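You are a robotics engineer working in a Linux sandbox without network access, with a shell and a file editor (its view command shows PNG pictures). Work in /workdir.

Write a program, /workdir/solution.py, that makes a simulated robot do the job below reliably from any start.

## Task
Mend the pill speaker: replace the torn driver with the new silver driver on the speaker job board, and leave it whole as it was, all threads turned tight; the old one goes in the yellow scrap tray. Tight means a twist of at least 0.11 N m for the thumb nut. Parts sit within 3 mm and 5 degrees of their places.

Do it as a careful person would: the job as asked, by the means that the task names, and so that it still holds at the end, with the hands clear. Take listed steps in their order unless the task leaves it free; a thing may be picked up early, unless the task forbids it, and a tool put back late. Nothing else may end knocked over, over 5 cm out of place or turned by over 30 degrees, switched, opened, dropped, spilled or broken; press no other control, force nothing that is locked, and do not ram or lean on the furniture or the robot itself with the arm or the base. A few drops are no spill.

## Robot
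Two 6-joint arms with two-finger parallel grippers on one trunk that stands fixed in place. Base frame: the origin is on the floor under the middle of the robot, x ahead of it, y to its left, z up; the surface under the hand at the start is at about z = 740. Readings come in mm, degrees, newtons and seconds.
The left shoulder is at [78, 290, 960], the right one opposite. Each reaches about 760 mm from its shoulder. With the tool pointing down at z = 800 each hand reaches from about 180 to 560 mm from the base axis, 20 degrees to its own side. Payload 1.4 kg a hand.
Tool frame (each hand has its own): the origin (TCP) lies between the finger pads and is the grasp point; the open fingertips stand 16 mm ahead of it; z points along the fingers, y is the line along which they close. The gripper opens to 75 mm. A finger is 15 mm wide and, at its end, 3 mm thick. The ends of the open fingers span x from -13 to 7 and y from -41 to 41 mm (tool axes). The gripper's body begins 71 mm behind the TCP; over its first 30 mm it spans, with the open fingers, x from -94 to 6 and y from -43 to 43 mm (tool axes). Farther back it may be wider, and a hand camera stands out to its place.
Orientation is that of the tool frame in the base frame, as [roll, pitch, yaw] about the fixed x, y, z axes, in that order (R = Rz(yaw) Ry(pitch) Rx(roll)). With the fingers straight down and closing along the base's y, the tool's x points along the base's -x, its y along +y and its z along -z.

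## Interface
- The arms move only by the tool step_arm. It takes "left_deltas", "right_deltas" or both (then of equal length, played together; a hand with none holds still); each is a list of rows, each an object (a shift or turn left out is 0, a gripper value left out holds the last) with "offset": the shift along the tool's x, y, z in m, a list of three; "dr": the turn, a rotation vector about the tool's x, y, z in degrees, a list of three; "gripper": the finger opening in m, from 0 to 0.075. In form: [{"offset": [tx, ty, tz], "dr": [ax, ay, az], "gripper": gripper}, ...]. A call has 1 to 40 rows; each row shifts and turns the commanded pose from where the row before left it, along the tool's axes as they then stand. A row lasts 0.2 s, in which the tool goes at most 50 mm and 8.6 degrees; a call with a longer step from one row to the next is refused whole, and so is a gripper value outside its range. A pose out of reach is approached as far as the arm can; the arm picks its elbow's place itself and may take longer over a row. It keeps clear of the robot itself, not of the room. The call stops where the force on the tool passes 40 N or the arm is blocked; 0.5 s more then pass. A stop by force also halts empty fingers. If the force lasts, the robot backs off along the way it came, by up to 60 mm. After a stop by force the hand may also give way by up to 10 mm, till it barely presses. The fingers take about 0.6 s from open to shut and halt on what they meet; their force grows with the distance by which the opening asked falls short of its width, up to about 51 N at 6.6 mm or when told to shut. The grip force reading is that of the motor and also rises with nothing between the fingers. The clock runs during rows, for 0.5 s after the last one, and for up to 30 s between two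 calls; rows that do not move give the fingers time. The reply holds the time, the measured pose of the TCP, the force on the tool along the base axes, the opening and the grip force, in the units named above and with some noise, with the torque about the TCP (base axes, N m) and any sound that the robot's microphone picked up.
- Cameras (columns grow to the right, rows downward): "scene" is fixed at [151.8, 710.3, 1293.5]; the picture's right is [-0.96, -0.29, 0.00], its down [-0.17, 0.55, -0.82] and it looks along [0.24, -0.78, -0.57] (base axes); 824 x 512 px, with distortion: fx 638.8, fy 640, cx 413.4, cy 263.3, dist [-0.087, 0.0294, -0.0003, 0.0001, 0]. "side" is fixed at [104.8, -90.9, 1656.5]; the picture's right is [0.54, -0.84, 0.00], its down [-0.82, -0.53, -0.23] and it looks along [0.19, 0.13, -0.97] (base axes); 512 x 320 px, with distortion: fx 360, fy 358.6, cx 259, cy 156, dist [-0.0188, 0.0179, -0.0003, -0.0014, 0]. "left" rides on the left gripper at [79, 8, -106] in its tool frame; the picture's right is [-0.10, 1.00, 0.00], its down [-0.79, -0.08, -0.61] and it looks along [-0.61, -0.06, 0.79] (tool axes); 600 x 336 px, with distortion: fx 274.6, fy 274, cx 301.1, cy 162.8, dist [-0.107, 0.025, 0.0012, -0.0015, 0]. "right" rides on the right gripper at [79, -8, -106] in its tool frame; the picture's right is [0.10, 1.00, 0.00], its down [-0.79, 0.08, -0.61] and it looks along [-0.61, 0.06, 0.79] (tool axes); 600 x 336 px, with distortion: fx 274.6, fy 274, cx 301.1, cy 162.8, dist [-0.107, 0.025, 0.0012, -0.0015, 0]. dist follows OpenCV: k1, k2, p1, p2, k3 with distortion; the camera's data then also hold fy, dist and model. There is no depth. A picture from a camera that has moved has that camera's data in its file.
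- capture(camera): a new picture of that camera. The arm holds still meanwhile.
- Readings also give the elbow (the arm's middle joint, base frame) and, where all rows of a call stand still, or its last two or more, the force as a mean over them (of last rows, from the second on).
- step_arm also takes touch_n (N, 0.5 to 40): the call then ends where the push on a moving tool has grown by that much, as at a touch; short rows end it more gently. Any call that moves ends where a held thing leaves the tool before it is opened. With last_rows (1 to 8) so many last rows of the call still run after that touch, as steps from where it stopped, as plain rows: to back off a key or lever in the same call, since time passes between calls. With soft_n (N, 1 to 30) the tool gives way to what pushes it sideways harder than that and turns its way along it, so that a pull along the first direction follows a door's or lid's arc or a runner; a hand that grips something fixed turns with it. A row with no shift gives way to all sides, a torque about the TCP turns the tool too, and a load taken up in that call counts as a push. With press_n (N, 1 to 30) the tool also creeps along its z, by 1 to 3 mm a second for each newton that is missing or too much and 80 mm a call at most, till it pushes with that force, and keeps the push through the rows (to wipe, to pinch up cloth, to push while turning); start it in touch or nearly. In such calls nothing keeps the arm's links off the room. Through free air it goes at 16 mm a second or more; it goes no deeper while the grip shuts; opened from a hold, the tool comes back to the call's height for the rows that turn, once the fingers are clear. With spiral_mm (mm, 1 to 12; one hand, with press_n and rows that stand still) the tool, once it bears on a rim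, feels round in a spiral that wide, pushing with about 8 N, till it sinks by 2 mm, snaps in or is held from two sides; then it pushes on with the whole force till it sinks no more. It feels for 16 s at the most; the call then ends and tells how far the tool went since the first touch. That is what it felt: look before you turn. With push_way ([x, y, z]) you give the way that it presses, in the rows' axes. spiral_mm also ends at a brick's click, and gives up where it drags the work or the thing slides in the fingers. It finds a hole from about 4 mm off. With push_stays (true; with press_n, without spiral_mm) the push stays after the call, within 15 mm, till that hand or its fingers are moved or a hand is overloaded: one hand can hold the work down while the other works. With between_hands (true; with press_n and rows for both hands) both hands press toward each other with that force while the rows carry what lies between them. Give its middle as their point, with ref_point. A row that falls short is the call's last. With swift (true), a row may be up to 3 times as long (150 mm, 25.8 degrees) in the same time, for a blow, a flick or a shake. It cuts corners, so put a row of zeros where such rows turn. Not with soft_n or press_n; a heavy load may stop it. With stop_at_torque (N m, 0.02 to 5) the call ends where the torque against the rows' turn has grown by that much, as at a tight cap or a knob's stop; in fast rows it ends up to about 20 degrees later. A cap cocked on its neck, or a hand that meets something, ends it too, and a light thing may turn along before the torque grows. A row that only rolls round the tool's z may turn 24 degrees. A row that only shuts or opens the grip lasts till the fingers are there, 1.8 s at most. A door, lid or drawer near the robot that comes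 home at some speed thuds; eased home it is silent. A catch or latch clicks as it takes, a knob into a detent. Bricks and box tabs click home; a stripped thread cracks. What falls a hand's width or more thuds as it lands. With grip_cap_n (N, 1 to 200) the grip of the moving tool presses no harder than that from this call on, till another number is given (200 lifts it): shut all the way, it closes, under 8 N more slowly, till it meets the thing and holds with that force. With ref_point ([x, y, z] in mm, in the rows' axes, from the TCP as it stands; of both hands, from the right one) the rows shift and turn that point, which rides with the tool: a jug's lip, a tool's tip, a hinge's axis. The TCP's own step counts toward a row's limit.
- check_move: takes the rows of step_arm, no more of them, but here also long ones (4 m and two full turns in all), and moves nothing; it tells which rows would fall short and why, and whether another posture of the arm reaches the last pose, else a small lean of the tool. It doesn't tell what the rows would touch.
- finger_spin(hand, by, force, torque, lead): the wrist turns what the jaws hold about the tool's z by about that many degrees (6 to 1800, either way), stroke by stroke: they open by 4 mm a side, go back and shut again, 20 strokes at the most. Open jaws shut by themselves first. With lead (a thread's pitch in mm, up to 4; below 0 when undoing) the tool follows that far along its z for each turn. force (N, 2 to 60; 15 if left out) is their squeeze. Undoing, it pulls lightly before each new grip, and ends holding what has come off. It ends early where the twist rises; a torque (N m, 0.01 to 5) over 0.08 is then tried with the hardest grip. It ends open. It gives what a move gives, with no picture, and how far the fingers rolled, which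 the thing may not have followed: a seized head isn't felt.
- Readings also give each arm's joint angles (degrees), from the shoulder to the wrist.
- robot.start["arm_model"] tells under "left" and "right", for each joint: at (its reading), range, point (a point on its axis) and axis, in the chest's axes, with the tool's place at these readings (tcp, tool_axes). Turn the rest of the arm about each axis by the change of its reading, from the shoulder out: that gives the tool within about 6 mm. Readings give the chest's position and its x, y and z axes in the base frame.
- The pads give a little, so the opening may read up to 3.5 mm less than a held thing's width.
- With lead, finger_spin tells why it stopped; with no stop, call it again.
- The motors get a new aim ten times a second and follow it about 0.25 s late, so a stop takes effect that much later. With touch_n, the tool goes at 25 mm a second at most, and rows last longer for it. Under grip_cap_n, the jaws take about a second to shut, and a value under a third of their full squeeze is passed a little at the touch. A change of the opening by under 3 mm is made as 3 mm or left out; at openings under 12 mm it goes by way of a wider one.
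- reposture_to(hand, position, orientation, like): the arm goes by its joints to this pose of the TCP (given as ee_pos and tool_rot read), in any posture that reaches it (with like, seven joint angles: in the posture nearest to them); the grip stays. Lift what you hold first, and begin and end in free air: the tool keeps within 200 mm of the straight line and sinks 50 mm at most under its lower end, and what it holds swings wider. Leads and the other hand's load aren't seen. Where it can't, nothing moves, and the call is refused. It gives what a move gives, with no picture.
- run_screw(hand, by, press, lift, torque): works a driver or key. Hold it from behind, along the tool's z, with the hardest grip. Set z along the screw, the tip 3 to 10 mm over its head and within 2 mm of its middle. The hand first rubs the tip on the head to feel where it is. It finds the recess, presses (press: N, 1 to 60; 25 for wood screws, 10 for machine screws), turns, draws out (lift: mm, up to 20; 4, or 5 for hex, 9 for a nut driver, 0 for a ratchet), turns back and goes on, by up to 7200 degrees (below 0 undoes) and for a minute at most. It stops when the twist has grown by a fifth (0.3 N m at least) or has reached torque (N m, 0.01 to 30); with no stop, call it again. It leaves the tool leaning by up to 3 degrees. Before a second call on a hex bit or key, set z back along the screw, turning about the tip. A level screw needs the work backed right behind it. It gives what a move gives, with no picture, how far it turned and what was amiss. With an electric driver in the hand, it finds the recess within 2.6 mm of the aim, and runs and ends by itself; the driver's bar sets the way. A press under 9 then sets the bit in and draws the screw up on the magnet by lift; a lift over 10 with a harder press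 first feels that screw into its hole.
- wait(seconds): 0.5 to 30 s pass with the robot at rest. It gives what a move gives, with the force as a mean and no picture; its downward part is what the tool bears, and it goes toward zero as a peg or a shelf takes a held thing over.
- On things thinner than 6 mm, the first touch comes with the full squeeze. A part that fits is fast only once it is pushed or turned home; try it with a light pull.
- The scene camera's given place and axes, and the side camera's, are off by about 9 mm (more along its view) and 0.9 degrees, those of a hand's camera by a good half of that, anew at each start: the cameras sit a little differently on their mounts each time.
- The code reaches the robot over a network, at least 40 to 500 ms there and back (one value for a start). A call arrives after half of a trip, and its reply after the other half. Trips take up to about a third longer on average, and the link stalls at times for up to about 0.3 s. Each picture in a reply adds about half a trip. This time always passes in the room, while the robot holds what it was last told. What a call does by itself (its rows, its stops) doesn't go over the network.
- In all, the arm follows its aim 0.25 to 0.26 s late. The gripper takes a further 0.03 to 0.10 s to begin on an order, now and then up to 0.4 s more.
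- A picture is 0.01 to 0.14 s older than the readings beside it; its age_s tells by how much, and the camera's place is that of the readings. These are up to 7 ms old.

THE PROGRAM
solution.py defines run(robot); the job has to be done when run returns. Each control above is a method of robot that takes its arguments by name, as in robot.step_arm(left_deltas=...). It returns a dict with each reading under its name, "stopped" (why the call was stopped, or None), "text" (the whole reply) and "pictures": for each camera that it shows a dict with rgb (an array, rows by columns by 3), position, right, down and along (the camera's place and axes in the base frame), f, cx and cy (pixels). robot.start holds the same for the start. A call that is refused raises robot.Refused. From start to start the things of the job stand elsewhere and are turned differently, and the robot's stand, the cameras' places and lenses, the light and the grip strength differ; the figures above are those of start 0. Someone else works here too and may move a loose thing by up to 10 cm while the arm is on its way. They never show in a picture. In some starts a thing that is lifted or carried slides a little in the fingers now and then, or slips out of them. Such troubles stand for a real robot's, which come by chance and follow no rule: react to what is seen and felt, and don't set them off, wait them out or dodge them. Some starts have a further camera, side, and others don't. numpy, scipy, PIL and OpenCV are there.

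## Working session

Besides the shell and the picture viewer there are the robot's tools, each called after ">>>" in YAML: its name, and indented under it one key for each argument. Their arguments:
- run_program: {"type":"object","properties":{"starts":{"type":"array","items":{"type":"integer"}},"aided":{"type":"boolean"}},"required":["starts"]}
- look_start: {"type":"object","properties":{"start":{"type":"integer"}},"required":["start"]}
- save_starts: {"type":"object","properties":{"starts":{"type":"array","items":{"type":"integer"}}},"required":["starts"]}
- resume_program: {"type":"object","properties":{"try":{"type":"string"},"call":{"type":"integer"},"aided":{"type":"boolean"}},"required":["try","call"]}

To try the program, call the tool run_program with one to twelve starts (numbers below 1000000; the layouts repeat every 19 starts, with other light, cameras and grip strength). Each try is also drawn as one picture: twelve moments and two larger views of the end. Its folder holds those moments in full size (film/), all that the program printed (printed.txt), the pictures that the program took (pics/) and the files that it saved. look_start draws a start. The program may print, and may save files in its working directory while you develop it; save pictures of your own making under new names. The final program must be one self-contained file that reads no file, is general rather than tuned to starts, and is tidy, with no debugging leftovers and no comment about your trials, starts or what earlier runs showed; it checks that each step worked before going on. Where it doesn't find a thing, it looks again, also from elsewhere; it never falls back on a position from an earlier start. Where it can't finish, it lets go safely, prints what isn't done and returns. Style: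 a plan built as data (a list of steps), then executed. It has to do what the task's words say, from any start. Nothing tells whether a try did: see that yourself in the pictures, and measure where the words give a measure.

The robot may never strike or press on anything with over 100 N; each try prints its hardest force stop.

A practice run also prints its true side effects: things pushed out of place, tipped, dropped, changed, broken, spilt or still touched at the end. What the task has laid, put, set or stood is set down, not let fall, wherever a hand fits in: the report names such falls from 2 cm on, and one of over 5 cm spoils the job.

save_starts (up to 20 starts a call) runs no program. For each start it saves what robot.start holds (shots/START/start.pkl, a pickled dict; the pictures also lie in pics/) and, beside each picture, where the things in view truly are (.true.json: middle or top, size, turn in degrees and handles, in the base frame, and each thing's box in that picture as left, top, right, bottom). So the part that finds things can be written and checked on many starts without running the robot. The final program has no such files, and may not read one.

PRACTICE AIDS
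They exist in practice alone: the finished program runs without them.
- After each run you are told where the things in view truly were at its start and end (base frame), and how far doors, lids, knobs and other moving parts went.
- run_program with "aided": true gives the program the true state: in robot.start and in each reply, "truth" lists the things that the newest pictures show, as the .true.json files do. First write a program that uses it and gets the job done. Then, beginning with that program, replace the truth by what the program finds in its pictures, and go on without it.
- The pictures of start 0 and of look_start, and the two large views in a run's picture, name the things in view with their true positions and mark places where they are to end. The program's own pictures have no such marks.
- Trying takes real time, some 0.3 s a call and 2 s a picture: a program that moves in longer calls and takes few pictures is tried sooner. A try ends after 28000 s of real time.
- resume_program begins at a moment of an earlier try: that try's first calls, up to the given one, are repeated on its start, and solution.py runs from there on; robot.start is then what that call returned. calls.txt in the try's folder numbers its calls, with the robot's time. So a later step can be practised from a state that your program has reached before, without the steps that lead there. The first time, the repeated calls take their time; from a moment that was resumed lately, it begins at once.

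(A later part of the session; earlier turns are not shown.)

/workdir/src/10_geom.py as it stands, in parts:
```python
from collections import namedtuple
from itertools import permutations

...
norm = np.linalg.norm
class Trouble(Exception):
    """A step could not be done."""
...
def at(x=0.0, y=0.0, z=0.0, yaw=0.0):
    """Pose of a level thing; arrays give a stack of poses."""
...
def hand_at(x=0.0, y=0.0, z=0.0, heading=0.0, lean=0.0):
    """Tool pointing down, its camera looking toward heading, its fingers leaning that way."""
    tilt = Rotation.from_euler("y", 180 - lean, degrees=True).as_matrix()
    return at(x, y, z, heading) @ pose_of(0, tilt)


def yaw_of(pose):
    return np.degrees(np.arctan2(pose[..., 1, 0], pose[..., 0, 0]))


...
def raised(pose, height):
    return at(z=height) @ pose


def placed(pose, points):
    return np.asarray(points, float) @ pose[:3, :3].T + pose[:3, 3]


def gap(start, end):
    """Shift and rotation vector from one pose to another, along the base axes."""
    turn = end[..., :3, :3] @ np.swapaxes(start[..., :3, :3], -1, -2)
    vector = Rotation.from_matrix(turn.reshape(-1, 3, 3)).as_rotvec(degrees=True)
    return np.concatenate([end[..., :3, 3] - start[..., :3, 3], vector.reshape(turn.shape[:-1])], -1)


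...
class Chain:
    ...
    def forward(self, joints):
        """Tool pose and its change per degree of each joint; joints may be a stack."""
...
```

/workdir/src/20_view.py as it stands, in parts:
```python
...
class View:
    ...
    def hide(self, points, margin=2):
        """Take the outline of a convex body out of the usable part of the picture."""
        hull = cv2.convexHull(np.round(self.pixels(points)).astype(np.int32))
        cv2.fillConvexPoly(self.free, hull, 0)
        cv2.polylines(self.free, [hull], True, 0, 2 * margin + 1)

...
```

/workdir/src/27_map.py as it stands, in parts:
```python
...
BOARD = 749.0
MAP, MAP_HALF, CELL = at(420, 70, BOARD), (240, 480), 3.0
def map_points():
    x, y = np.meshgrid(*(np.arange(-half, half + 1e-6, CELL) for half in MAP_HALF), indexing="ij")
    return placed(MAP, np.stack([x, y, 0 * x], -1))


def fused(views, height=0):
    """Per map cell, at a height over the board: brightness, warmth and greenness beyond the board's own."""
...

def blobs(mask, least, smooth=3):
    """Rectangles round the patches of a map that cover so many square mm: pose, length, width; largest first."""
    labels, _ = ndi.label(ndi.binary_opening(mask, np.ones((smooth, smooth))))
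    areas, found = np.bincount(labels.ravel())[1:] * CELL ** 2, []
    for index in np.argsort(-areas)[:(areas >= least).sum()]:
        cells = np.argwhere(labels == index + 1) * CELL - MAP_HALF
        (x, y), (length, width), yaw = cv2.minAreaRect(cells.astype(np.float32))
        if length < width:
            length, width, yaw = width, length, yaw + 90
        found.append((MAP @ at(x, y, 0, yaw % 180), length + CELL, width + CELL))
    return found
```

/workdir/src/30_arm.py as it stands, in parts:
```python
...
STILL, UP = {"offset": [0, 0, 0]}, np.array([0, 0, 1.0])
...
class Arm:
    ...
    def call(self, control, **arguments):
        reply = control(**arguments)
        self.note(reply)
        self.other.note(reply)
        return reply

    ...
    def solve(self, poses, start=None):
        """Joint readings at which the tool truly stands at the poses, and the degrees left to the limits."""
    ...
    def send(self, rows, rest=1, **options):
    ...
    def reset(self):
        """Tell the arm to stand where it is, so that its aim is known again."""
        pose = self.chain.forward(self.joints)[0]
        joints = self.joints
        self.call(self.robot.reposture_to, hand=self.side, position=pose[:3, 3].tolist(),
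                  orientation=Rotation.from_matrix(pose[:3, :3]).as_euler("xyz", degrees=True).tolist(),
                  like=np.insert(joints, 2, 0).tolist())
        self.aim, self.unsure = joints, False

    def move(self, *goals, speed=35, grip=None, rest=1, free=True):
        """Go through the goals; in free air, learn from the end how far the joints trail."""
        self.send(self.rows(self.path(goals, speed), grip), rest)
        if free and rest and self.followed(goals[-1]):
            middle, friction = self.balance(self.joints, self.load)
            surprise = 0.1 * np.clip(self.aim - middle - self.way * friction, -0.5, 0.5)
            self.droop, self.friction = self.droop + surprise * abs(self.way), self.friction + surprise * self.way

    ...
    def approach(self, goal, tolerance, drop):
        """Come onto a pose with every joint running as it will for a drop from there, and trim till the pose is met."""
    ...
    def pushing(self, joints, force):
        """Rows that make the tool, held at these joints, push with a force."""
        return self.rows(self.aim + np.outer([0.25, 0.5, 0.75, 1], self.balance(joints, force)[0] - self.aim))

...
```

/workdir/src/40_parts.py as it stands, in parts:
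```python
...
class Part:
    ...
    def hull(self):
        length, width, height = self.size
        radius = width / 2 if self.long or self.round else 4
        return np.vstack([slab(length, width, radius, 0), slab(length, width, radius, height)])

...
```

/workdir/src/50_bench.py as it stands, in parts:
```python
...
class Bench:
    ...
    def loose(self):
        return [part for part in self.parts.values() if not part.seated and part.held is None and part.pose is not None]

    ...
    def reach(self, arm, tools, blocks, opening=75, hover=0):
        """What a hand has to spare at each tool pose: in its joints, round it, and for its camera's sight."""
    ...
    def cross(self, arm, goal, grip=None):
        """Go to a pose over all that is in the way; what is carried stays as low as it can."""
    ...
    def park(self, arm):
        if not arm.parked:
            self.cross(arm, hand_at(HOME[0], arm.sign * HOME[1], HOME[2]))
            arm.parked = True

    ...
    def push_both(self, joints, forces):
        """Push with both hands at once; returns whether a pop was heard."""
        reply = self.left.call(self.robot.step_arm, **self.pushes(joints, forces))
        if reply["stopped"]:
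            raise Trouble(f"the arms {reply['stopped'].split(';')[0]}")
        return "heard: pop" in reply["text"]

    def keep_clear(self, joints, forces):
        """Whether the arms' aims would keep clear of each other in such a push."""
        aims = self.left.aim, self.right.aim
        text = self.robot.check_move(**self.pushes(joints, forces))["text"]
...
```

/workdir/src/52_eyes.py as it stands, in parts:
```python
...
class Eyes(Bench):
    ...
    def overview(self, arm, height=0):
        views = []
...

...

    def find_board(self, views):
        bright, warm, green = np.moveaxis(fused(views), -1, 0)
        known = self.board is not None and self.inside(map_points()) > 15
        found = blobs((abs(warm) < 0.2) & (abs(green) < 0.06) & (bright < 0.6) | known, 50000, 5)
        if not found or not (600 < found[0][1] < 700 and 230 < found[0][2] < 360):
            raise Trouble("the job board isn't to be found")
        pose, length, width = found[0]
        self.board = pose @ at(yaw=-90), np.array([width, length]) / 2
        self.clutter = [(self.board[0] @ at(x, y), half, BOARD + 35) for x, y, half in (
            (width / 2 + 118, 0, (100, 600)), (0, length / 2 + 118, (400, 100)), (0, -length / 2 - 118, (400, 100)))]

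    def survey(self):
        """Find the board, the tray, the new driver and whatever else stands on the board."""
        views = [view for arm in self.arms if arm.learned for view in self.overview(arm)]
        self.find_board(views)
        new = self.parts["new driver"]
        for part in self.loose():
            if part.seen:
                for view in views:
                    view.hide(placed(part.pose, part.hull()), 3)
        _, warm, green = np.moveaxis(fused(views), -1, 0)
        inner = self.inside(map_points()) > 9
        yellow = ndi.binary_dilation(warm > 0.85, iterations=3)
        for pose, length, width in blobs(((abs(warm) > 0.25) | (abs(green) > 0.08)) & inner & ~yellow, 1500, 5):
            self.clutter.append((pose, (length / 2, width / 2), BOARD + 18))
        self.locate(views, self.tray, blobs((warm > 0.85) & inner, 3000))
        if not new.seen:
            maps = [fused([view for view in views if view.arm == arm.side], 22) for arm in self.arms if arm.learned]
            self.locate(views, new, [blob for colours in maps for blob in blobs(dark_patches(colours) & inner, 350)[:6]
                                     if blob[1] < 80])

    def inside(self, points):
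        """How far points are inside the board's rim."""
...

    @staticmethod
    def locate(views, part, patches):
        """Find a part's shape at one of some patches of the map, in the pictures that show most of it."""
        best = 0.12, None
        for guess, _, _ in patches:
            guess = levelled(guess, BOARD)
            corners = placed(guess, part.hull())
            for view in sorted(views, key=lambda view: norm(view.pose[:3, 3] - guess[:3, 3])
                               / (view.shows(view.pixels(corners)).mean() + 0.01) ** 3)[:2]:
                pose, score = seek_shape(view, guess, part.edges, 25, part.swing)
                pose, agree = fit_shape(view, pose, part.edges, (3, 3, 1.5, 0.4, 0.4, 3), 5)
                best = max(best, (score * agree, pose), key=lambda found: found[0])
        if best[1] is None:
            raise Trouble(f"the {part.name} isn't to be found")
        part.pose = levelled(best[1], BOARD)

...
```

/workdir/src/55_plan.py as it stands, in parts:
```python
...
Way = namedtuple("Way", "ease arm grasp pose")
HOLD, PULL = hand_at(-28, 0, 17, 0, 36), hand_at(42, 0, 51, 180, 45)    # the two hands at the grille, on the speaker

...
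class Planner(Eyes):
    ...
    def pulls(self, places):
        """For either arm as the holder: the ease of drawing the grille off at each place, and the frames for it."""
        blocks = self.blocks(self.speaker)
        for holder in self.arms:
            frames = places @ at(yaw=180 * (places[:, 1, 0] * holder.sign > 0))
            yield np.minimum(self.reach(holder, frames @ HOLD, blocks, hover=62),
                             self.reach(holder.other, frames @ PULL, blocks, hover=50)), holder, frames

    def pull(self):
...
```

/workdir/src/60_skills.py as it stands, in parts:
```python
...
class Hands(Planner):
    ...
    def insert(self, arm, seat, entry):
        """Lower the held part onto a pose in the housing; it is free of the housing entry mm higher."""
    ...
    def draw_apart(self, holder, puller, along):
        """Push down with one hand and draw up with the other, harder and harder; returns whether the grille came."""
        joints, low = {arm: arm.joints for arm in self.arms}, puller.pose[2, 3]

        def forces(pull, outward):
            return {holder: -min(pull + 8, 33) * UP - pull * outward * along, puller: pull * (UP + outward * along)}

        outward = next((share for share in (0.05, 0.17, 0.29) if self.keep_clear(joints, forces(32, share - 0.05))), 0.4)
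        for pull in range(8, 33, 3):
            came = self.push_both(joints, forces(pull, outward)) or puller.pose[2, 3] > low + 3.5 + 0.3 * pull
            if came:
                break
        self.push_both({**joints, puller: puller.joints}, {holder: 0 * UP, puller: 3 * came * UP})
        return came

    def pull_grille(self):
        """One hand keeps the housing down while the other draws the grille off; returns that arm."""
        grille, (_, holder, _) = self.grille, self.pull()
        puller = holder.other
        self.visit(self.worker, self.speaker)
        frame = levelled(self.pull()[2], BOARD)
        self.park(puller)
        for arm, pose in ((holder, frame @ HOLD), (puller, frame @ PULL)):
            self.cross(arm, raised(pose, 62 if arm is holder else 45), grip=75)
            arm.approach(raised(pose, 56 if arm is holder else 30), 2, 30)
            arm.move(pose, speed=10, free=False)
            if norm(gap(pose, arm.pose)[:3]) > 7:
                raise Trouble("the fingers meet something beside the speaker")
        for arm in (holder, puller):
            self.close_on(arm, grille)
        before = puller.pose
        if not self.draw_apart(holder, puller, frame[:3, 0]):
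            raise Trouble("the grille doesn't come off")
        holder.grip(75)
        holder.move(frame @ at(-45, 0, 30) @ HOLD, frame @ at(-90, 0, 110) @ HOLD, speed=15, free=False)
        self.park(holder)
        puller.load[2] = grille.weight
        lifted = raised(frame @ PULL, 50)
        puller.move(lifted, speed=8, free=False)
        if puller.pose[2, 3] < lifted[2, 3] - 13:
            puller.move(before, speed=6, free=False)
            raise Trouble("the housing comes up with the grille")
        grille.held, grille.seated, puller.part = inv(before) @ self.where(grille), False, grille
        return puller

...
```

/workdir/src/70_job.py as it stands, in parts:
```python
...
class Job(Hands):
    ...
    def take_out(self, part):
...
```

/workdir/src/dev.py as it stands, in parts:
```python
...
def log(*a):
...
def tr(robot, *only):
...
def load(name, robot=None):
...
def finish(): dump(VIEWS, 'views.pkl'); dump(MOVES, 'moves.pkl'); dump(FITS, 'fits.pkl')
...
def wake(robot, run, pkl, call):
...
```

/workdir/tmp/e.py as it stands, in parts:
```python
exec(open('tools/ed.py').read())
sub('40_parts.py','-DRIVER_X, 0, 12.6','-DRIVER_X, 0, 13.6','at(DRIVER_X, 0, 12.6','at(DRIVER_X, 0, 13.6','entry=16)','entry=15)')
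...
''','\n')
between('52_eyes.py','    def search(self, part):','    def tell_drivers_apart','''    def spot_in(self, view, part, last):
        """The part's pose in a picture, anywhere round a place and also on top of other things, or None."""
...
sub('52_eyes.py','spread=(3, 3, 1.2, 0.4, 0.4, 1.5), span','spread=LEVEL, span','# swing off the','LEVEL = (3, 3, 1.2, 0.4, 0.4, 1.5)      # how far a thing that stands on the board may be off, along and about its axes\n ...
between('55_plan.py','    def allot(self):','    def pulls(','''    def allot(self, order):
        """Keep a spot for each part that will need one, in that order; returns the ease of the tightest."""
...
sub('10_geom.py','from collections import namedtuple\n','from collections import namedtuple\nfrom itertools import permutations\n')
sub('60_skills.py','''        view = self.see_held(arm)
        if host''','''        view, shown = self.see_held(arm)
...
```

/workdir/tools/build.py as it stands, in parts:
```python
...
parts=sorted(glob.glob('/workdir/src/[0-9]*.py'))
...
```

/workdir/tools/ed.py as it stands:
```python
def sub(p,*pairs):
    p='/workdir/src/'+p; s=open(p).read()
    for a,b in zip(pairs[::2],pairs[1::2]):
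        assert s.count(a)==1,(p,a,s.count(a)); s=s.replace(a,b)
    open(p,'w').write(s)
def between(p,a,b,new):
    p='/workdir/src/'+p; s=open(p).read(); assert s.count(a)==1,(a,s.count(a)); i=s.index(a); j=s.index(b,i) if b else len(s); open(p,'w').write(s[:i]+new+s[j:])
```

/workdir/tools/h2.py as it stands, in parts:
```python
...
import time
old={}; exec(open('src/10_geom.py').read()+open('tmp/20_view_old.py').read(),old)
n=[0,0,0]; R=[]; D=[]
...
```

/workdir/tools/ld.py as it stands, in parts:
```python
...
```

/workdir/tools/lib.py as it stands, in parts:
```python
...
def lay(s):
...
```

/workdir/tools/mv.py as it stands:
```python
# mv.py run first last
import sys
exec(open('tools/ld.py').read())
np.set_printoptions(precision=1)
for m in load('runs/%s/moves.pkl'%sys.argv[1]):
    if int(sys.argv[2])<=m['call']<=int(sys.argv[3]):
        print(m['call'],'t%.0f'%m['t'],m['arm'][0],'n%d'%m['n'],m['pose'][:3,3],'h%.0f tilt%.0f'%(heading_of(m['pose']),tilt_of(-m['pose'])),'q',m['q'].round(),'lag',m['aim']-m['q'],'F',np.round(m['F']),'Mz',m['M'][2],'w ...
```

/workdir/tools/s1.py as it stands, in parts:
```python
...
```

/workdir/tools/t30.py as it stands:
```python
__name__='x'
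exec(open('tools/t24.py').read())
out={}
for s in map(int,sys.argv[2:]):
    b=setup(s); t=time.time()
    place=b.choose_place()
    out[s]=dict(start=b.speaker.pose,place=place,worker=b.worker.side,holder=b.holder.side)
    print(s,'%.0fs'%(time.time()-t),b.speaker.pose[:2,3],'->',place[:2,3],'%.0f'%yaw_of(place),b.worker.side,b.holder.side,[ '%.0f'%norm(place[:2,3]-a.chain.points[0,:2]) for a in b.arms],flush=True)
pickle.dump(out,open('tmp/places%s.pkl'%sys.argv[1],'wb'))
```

View /workdir/tmp/a.png

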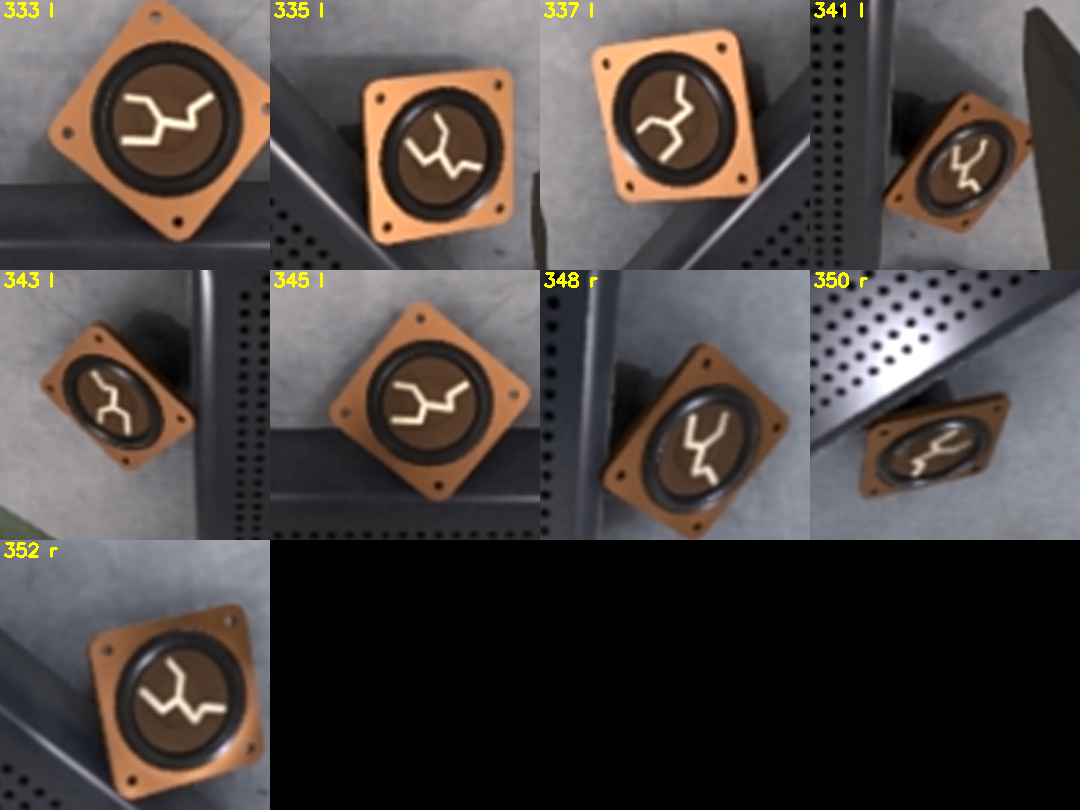

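```bash
cd /workdir; cat > /tmp/e1.py <<'EOF'
exec(open('tools/ed.py').read())
sub('55_plan.py', 'HOLD, PULL = hand_at(-28, 0, 17, 0, 36), hand_at(42, 0, 51, 180, 45)    # the two hands at the grille, on the speaker',
 'HOLD, PULL = hand_at(-38, 0, 18, 0, 30), hand_at(40, 0, 51, 180, 49)    # the two hands at the grille, on the speaker\nHOLD_OUT = at(-35, 0, 65) @ HOLD',
 '''            yield np.minimum(self.reach(holder, frames @ HOLD, blocks, hover=62),
                             self.reach(holder.other, frames @ PULL, blocks, hover=50)), holder, frames
''', '''            yield np.min([self.reach(holder, frames @ HOLD, blocks), self.reach(holder, frames @ HOLD_OUT, blocks) + 6,
                          self.reach(holder.other, frames @ PULL, blocks, hover=50)], 0), holder, frames
''')
between('60_skills.py', '        for arm, pose in ((holder, frame @ HOLD), (puller, frame @ PULL)):', '            if norm(gap(pose, arm.pose)[:3]) > 7:', '''        for arm, over, pose in ((holder, HOLD_OUT, frame @ HOLD), (puller, raised(PULL, 45), frame @ PULL)):
            self.cross(arm, frame @ over, grip=75)
            arm.approach(frame @ raised(over, -8), 2, 30)
            arm.move(pose, speed=10, free=False)
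''')
between('60_skills.py', '        holder.move(frame @ at(-45', '        grille.held, grille.seated', '''        holder.move(frame @ HOLD_OUT, speed=12, free=False)
        self.park(holder)
        puller.load[2] = grille.weight
        for height in (16, 50):
            puller.move(raised(before, height), speed=6, free=False)
            if puller.pose[2, 3] < before[2, 3] + height - 9:
                puller.move(before, speed=4, free=False)
                raise Trouble("the housing comes up with the grille")
''')
between('30_arm.py', '        pose = self.chain.forward(self.joints)[0]\n        joints = self.joints', '    def move(', '''        pose, joints = self.chain.forward(self.joints)[0], self.joints
        try:
            self.call(self.robot.reposture_to, hand=self.side, position=pose[:3, 3].tolist(),
                      orientation=Rotation.from_matrix(pose[:3, :3]).as_euler("xyz", degrees=True).tolist(),
                      like=np.insert(joints, 2, 0).tolist())
            self.aim, self.unsure = joints, False
        except self.robot.Refused:
            self.send(self.pushing(joints, self.load))

''')
between('27_map.py', 'def blobs(', None, '''def rectangle(points):
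    """The smallest rectangle round some points on the board: pose, length, width."""
    (x, y), (length, width), yaw = cv2.minAreaRect(points[:, :2].astype(np.float32))
    return at(x, y, BOARD, (yaw + 90 * (length < width)) % 180), max(length, width) + CELL, min(length, width) + CELL


def patches(mask, least, smooth=3):
    """The points of each patch of a map that covers so many square mm, largest first."""
    labels, _ = ndi.label(ndi.binary_opening(mask, np.ones((smooth, smooth))))
    areas, points = np.bincount(labels.ravel())[1:] * CELL ** 2, map_points()
    return [points[labels == index + 1] for index in np.argsort(-areas)[:(areas >= least).sum()]]


def blobs(mask, least, smooth=3):
    return [rectangle(points) for points in patches(mask, least, smooth)]
''')
between('52_eyes.py', '    def find_board(', '        inner = self.inside', '''    def find_board(self, grey):
        """The board is the large grey patch, which what stands on it may cut into pieces."""
        known = self.board is not None and self.inside(map_points()) > 15
        pieces = [points for points in patches(grey | known, 25000, 5) if rectangle(points)[2] > 150]
        pose, length, width = rectangle(np.vstack(pieces)) if pieces else (None, 0, 0)
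        if not (600 < length < 700 and 230 < width < 360):
            raise Trouble("the job board isn't to be found")
        self.board = pose @ at(yaw=-90), np.array([width, length]) / 2
        self.clutter = [(self.board[0] @ at(x, y), half, BOARD + 35) for x, y, half in (
            (width / 2 + 118, 0, (100, 600)), (0, length / 2 + 118, (400, 100)), (0, -length / 2 - 118, (400, 100)))]

    def survey(self):
        """Find the board, the tray, the new driver and whatever else stands on the board."""
        views = [view for arm in self.arms if arm.learned for view in self.overview(arm)]
        new = self.parts["new driver"]
        for part in self.loose():
            if part.seen:
                for view in views:
                    view.hide(placed(part.pose, part.hull()), 3)
        bright, warm, green = np.moveaxis(fused(views), -1, 0)
        self.find_board((abs(warm) < 0.2) & (abs(green) < 0.06) & (bright < 0.6))
''')
sub('52_eyes.py', 'def locate(views, part, patches):', 'def locate(views, part, guesses):', 'for guess, _, _ in patches:', 'for guess, _, _ in guesses:',
 "Find a part's shape at one of some patches of the map,", "Find a part's shape at one of some blobs of the map,")
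EOF
python /tmp/e1.py
cat > tools/s2.py <<'EOF'
# board finder on every overview group of some runs
exec(open('tools/lib.py').read())
for run in sys.argv[1:]:
    V=views(run); L=open('runs/%s/log.txt'%run).read().split('\n')
    b=load('runs/%s/s02.pkl'%run); c=[int(l.split()[3]) for l in L if l.startswith('==== s02')][0]
    vs=[v for v in V if v.call>c][:5]
    for view in vs: view.hide(placed(b.speaker.pose, b.speaker.hull()), 3)
    bright,warm,green=np.moveaxis(fused(vs),-1,0)
    try: b.find_board((abs(warm) < 0.2) & (abs(green) < 0.06) & (bright < 0.6)); print(run,b.board[0][:2,3],'%.1f'%yaw_of(b.board[0]),b.board[1]*2, lay(int(run.split('start')[1])%19)['board'][:2,3])
    except Trouble as e: print(run,e)
EOF
python tools/s2.py 042_start1 042_start3 042_start6 042_start7 034_start2 034_start4 033_start0 033_start5 033_start11 033_start18
cat > exp/e26.py <<'EOF'
def run(robot):
    b = wake(robot, '042_start7', 's04', 136); robot = b.robot
    for a in b.arms: a.load = np.zeros(3)
    push = b.push_both
    def pb(joints, forces):
        pop = push(joints, forces)
        log(*[x for a in b.arms for x in (a.side[0], forces[a], a.pose[:3, 3])]); robot.capture(camera='scene'); tr(robot, 'housing', 'grille')
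        return pop
    b.push_both = pb
    try:
        b.take_out(b.grille); print('done')
    except Trouble as e: print(e)
    del b.push_both; finish()
EOF
python tools/build.py exp/e26.py
```

```text
042_start1 [457.82 102.44] -0.8 [328.16 654.64] [463.  98.]
042_start3 [447.83 149.59] -1.3 [329.49 655.65] [453. 149.]
042_start6 [456.  140.5] 0.0 [327. 660.] [461. 140.]
042_start7 the job board isn't to be found
034_start2 [354.12  43.31] -1.8 [328.85 661.7 ] [359.  43.]
034_start4 [403.51  -6.32] -1.7 [333.83 669.86] [405.  -7.]
033_start0 the job board isn't to be found
033_start5 [351.77 152.13] 1.3 [331.55 660.17] [356. 152.]
033_start11 [360.73  59.8 ] 1.3 [330.6  660.63] [362.  55.]
033_start18 [330.77 147.58] -0.4 [303.86 658.13] [318. 147.]
```

>>> resume_program:
  try: "042_start7"
  call: 136
  aided: true

```text
start 7: the program ran to its end; ended at 350 s after 41 calls; force stops 0; side effects: none; picture: runs/044_start7/film.png
truly, at the start (base frame, mm): pill speaker housing middle [375.0, 89.0, 776.0], turned -95.0 degrees; silver driver middle [279.0, 300.0, 762.0], turned -154.0 degrees; pill speaker grille middle [375.0, 89.0, 790.0], turned -95.0 degrees; yellow scrap tray top [298.0, -128.0, 753.0], turned 173.0 degrees; scrap tray middle [298.0, -128.0, 759.0], turned -7.0 degrees; parts rest middle [217.0, 50.0, 756.0], turned -90.0 degrees; speaker job board middle [312.0, 50.0, 744.0], turned -90.0 degrees; solder reel middle [181.0, -340.0, 754.0], turned -85.0 degrees; speaker leaflet middle [611.0, 50.0, 873.0], turned -85.0 degrees; blue cloth middle [597.0, 384.0, 762.0], its own corners [[616.0, 322.0, 741.0], [536.0, 291.0, 758.0], [568.0, 447.0, 741.0], [738.0, 339.0, 760.0]], 19% lying open; solder reel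 middle [181.0, -426.0, 754.0], turned -94.0 degrees
truly, at the end (base frame, mm): pill speaker housing middle [339.0, 34.0, 776.0], turned -120.0 degrees; silver driver middle [279.0, 300.0, 762.0], turned -154.0 degrees; silver driver middle [315.0, -8.0, 775.0], turned -120.0 degrees; driver gasket middle [339.0, 34.0, 787.0], turned -120.0 degrees; clamp plate middle [339.0, 34.0, 796.0], turned -120.0 degrees; thumb nut middle [386.0, 114.0, 799.0], turned -120.0 degrees; thumb nut middle [293.0, -46.0, 799.0], turned -120.0 degrees; pill speaker grille middle [417.0, -27.0, 768.0], turned -105.0 degrees; torn driver middle [364.0, 75.0, 775.0], turned -120.0 degrees; yellow scrap tray top [298.0, -128.0, 753.0], turned 173.0 degrees; speaker job board middle [312.0, 50.0, 744.0], turned -90.0 degrees; speaker leaflet middle [611.0, 50.0, 873.0], turned -85.0 degrees; scrap tray middle [298.0, -128.0, 759.0], turned -7.0 degrees; parts rest middle [217.0, 50.0, 756.0], turned -90.0 degrees; blue cloth middle [597.0, 384.0, 762.0], its own corners [[616.0, 322.0, 741.0], [536.0, 291.0, 758.0], [568.0, 447.0, 741.0], [738.0, 339.0, 760.0]], 19% lying open; solder reel middle [181.0, -340.0, 754.0], turned -85.0 degrees
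done
```

```bash
cd /workdir; cut -c1-170 runs/044_start7/log.txt | tr -s ' ' | head -50; python tools/mv.py 044_start7 140 200 | cut -c1-200 | tail -14
```

```text
 reallot c136 t274
 -> 14.0 cpu 4.3
 pull_grille c136 t274
 c139 l speaker [339.7 32.5 749. ] 59.7 d [-0.9 -0.4 0. 0.1 0.2 -0.2] ag 0.00
 ! 150 check_move None ['right hand would fall short: row 5, 6, 7, 8 (row 5: the arm would meet the other arm; short by 24.0 mm and 4.0 degrees; no clear posture reache
 ! 151 check_move None ['right hand would fall short: row 6, 7, 8 (row 6: the arm would meet the other arm; short by 16.0 mm and 3.0 degrees; no clear posture reaches t
 ! 152 check_move None ['right hand would fall short: row 4 (row 4: the arm would meet the other arm; short by 28.0 mm and 5.0 degrees; no clear posture reaches the las
l [ 1.6 2.8 -16. ] [359.5 67.2 765.2] r [-1.6 -2.8 8. ] [319.4 -4.4 800.6]
 T: housing [339.0, 34.0, 776.0] -120.0 0; grille [339.0, 34.0, 790.0] -120.0 0
l [ 2.2 3.8 -19. ] [359.5 67.5 765. ] r [-2.2 -3.8 11. ] [319.4 -3.8 801. ]
 T: housing [339.0, 34.0, 776.0] -120.0 0; grille [339.0, 34.0, 790.0] -120.0 0
l [ 2.8 4.8 -22. ] [359.6 67.9 765. ] r [-2.8 -4.8 14. ] [320. -4. 801.4]
 T: housing [339.0, 34.0, 776.0] -120.0 0; grille [339.0, 34.0, 790.0] -120.0 0
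 ! 159 step_arm None ['heard: pop']
l [ 3.4 5.9 -25. ] [359.8 68.3 764.7] r [-3.4 -5.9 17. ] [320.2 -3.3 803.7]
 T: housing [339.0, 34.0, 776.0] -120.0 0; grille [339.0, 34.0, 792.0] -120.0 0
l [0. 0. 0.] [358.5 65.2 765.7] r [0. 0. 3.] [319.7 -3.6 804.3]
 T: housing [339.0, 34.0, 776.0] -120.0 0; grille [340.0, 35.0, 794.0] -120.0 0
 put c167 t333 right [418.5 -27.5 749. ] 75
 c169 r grille (held) NONE
 c175 r grille NONE
 c177 r grille [418.8 -28.1 748.9] 75.2 d [ 2.4 -0.4 -0.1 -0.1 -0.2 -0.1] ag 0.00
 T: housing [339.0, 34.0, 776.0] -120.0 0; silv [279.0, 300.0, 762.0] -154.0 0; silv [315.0, -8.0, 775.0] -120.0 0; gasket [339.0, 34.0, 787.0] -120.0 0; plate [339.0,
148 t309 l n1 [359.   65.6 766.2] h-120 tilt30 q [ 31.  41. 101.  42.  59. -95.] lag [ 0.3  0.9  0.6 -0.7 -0.4  0.4] F [-1.  2.  4.] Mz -0.04 w 57.7 pull_grille/close_on/grip 
149 t310 r n1 [318.5  -4.4 799.8] h59 tilt49 q [ 47.  20. 142. -31.  80.  -7.] lag [ 0.2  1.2  0.3 -1.1 -1.1  0.5] F [-0. -0.  4.] Mz -0.1 w 57.0 pull_grille/close_on/grip 
163 t321 l n1 [358.9  65.4 765.8] h-120 tilt30 q [ 31.  41. 101.  42.  59. -95.] lag [ 0.1 -0.1 -0.2 -0.2 -0.1  0.1] F [-1.  2.  1.] Mz 0.01 w 74.9 pull_grille/grip 
164 t324 l n8 [378.8  93.6 833.9] h-120 tilt30 q [  26.   34.   94.   58.   60. -101.] lag [-0.3 -1.3 -0.6  0.4  0.6 -0.6] F [-1. -0. -2.] Mz 0.06 w 74.9 pull_grille 
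165 t329 l n25 [269.4 320.8 960.6] h-0 tilt0 q [ -4.  -0. 110.  74.  90. -10.] lag [-0.1  0.9 -1.1  0.3  0.5  0.7] F [-4. -1. -2.] Mz -0.01 w 74.9 park/cross 
166 t331 r n3 [320.2  -0.8 820.6] h60 tilt50 q [ 47.  16. 141. -27.  80.  -7.] lag [-0.  -1.1 -0.8  0.1 -0.5 -0. ] F [-1.  0. -4.] Mz -0.05 w 57.0 pull_grille 
167 t333 r n6 [321.1  -1.9 853.3] h59 tilt50 q [ 46.   9. 139. -18.  81.  -8.] lag [-0.3 -1.3 -1.2  0.8  0.6 -0.7] F [-0.  1. -5.] Mz 0.01 w 57.0 pull_grille 
168 t336 r n12 [406.7 -69.9 799. ] h74 tilt48 q [ 24.  27. 126. -10.  55. -37.] lag [ 0.2  0.7  0.2 -1.5  0.2  0.2] F [-0. -0.  1.] Mz 0.02 w 57.0 travel/cross 
170 t338 r n4 [409.3 -68.7 788.5] h75 tilt49 q [ 24.  29. 126. -13.  55. -38.] lag [ 0.2  1.1  0.3 -1.4 -1.5 -0.7] F [ 1. -0.  2.] Mz -0.07 w 57.0 set_aside/put 
171 t340 r n6 [405.7 -69.  777. ] h75 tilt49 q [ 24.  31. 127. -15.  54. -38.] lag [ 0.2  1.9  0.5 -0.1 -0.1  0.9] F [ 0. -1.  7.] Mz -0.02 w 57.0 set_aside/put 
172 t342 r n5 [406.2 -69.2 777.5] h75 tilt49 q [ 24.  31. 127. -15.  54. -38.] lag [ 0.1 -0.  -0.1 -0.1 -0.1 -0.1] F [-2.  0. -1.] Mz -0.02 w 68.2 set_aside/put/let_go 
173 t344 r n6 [408.  -68.9 819.1] h75 tilt49 q [ 24.  24. 125.  -7.  54. -38.] lag [-0.2 -0.9 -0.7  0.4 -0.8 -0.4] F [-2.  1. -4.] Mz -0.07 w 68.2 put/let_go 
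174 t345 r n2 [407.6 -68.6 827. ] h75 tilt49 q [ 24.  22. 125.  -5.  54. -38.] lag [ 0.2 -1.1 -0.5  0.2  0.8  0.9] F [-0. -1. -3.] Mz 0.05 w 74.9 put/let_go 
176 t349 r n16 [430.7 -20.3 853.3] h37 tilt0 q [38. 61. 40. 77. 90.  1.] lag [ 0.4  1.6 -1.3  0.9  0.5  0.5] F [-5. -4. -0.] Mz 0.05 w 74.9 vantage/travel/cross 
```

```bash
cd /workdir; python tools/s1.py 042_start7 49-58;  python tools/s1.py 033_start0 49-62
```

```text
[50, 52, 54, 56, 58]
[(array([327.,  49.]), np.float64(90.0), 662.9998779296875, 296.99993896484375), (array([576.,  13.]), np.float64(90.0), 513.0, 171.0)]
[50, 52, 54, 56, 58, 60]
[(array([420.,  55.]), np.float64(90.0), 663.0, 483.0)]
```

View /workdir/tmp/a.png

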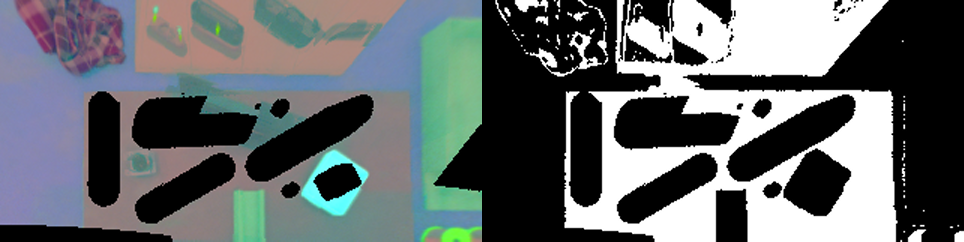

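```bash
cd /workdir; cat > /tmp/e1.py <<'EOF'
exec(open('tools/ed.py').read())
between('52_eyes.py', '        pieces = [points for points in patches(', '        self.board = pose @', '''        pieces = patches(grey | known, 25000, 5)
        for group in [*combinations(pieces, 1), *combinations(pieces, 2)]:
            pose, length, width = rectangle(np.vstack(group))
            if 620 < length < 700 and 230 < width < 360:
                break
        else:
            raise Trouble("the job board isn't to be found")
''')
sub('10_geom.py', 'from itertools import permutations', 'from itertools import combinations, permutations')
sub('60_skills.py', 'joints, low = {arm: arm.joints for arm in self.arms}, puller.pose[2, 3]', 'joints, start = {arm: arm.joints for arm in self.arms}, puller.pose',
'''        outward = next((share for share in (0.05, 0.17, 0.29) if self.keep_clear(joints, forces(32, share - 0.05))), 0.4)
''', '''        outward = next((share for share in (0.04, 0.16, 0.28) if self.keep_clear(joints, forces(32, share - 0.04))), 0.42)
''', 'or puller.pose[2, 3] > low + 3.5 + 0.3 * pull', 'or puller.pose[2, 3] > start[2, 3] + 3.5 + 0.3 * pull',
'''        self.push_both({**joints, puller: puller.joints}, {holder: 0 * UP, puller: 3 * came * UP})
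''', '''        joints[puller] = puller.solve(raised(start, 8 * came))[0]
        self.push_both(joints, {holder: 0 * UP, puller: 3 * came * UP})
''', "for height in (16, 50):", "for height in (20, 50):")
EOF
python /tmp/e1.py; python tools/s2.py 042_start1 042_start3 042_start6 042_start7 034_start2 034_start4 033_start0 033_start5 033_start11 033_start18;  (python tools/t30.py a 0 1 2 3 4 5 6 7 8 9 > tmp/ta.txt 2>&1 &) ; python tools/t30.py b 10 11 12 13 14 15 16 17 18 > tmp/tb.txt 2>&1; sleep 100; cat tmp/ta.txt tmp/tb.txt
```

```text
042_start1 [457.82 102.44] -0.8 [328.16 654.64] [463.  98.]
042_start3 [447.83 149.59] -1.3 [329.49 655.65] [453. 149.]
042_start6 [456.  140.5] 0.0 [327. 660.] [461. 140.]
042_start7 [327.  49.] 0.0 [297. 663.] [312.  50.]
034_start2 [354.12  43.31] -1.8 [328.85 661.7 ] [359.  43.]
034_start4 [403.51  -6.32] -1.7 [333.83 669.86] [405.  -7.]
033_start0 [330.  55.] 0.0 [303. 663.] [315.  46.]
033_start5 [351.77 152.13] 1.3 [331.55 660.17] [356. 152.]
033_start11 [360.73  59.8 ] 1.3 [330.6  660.63] [362.  55.]
033_start18 [330.77 147.58] -0.4 [303.86 658.13] [318. 147.]
0 32s [405.  91.] -> [402.89 167.55] 91 left left ['368', '580']
1 21s [526.  89.] -> [493. 173.] 75 left left ['451', '641']
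2 60s [447.  82.] -> [375.56  87.45] 88 left left ['381', '500']
3 17s [501.  98.] -> [483.26 163.47] 74 left left ['445', '628']
4 45s [508.  34.] -> [ 297.14 -170.14] 89 right right ['527', '270']
5 69s [450. 127.] -> [386.78 107.53] 91 left right ['379', '522']
6 17s [521. 153.] -> [491. 170.] 75 left left ['450', '638']
7 29s [375.  89.] -> [375.  89.] 85 left left ['379', '501']
8 30s [415.  34.] -> [372.25 -20.95] 121 right right ['448', '419']
9 16s [418.  62.] -> [339.03 126.93] 88 left right ['328', '510']
10 25s [415. 349.] -> [376.63   8.45] 61 left right ['431', '442']
11 51s [402.  87.] -> [359.64 189.98] 106 left right ['319', '574']
12 20s [467. 118.] -> [414.62 196.72] 108 left left ['369', '610']
13 37s [408.  75.] -> [414.25 101.17] 74 left left ['406', '535']
14 31s [473. 199.] -> [450. 252.] 90 left left ['393', '676']
15 9s [489. 148.] -> [447.59 179.38] 88 left right ['406', '617']
16 8s [273. 263.] -> [443.1  254.81] 91 left left ['386', '674']
17 71s [469. -20.] -> [388.86 183.71] 91 left left ['349', '585']
18 54s [422. 134.] -> [408. 117.] 90 left right ['393', '543']
```

```bash
cd /workdir && wc -l src/*
```

```text
   130 src/10_geom.py
   195 src/20_view.py
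   127 src/25_fit.py
    40 src/27_map.py
   256 src/30_arm.py
    95 src/40_parts.py
   134 src/50_bench.py
   311 src/52_eyes.py
   172 src/55_plan.py
   367 src/60_skills.py
   158 src/70_job.py
   152 src/dev.py
  2137 total
```

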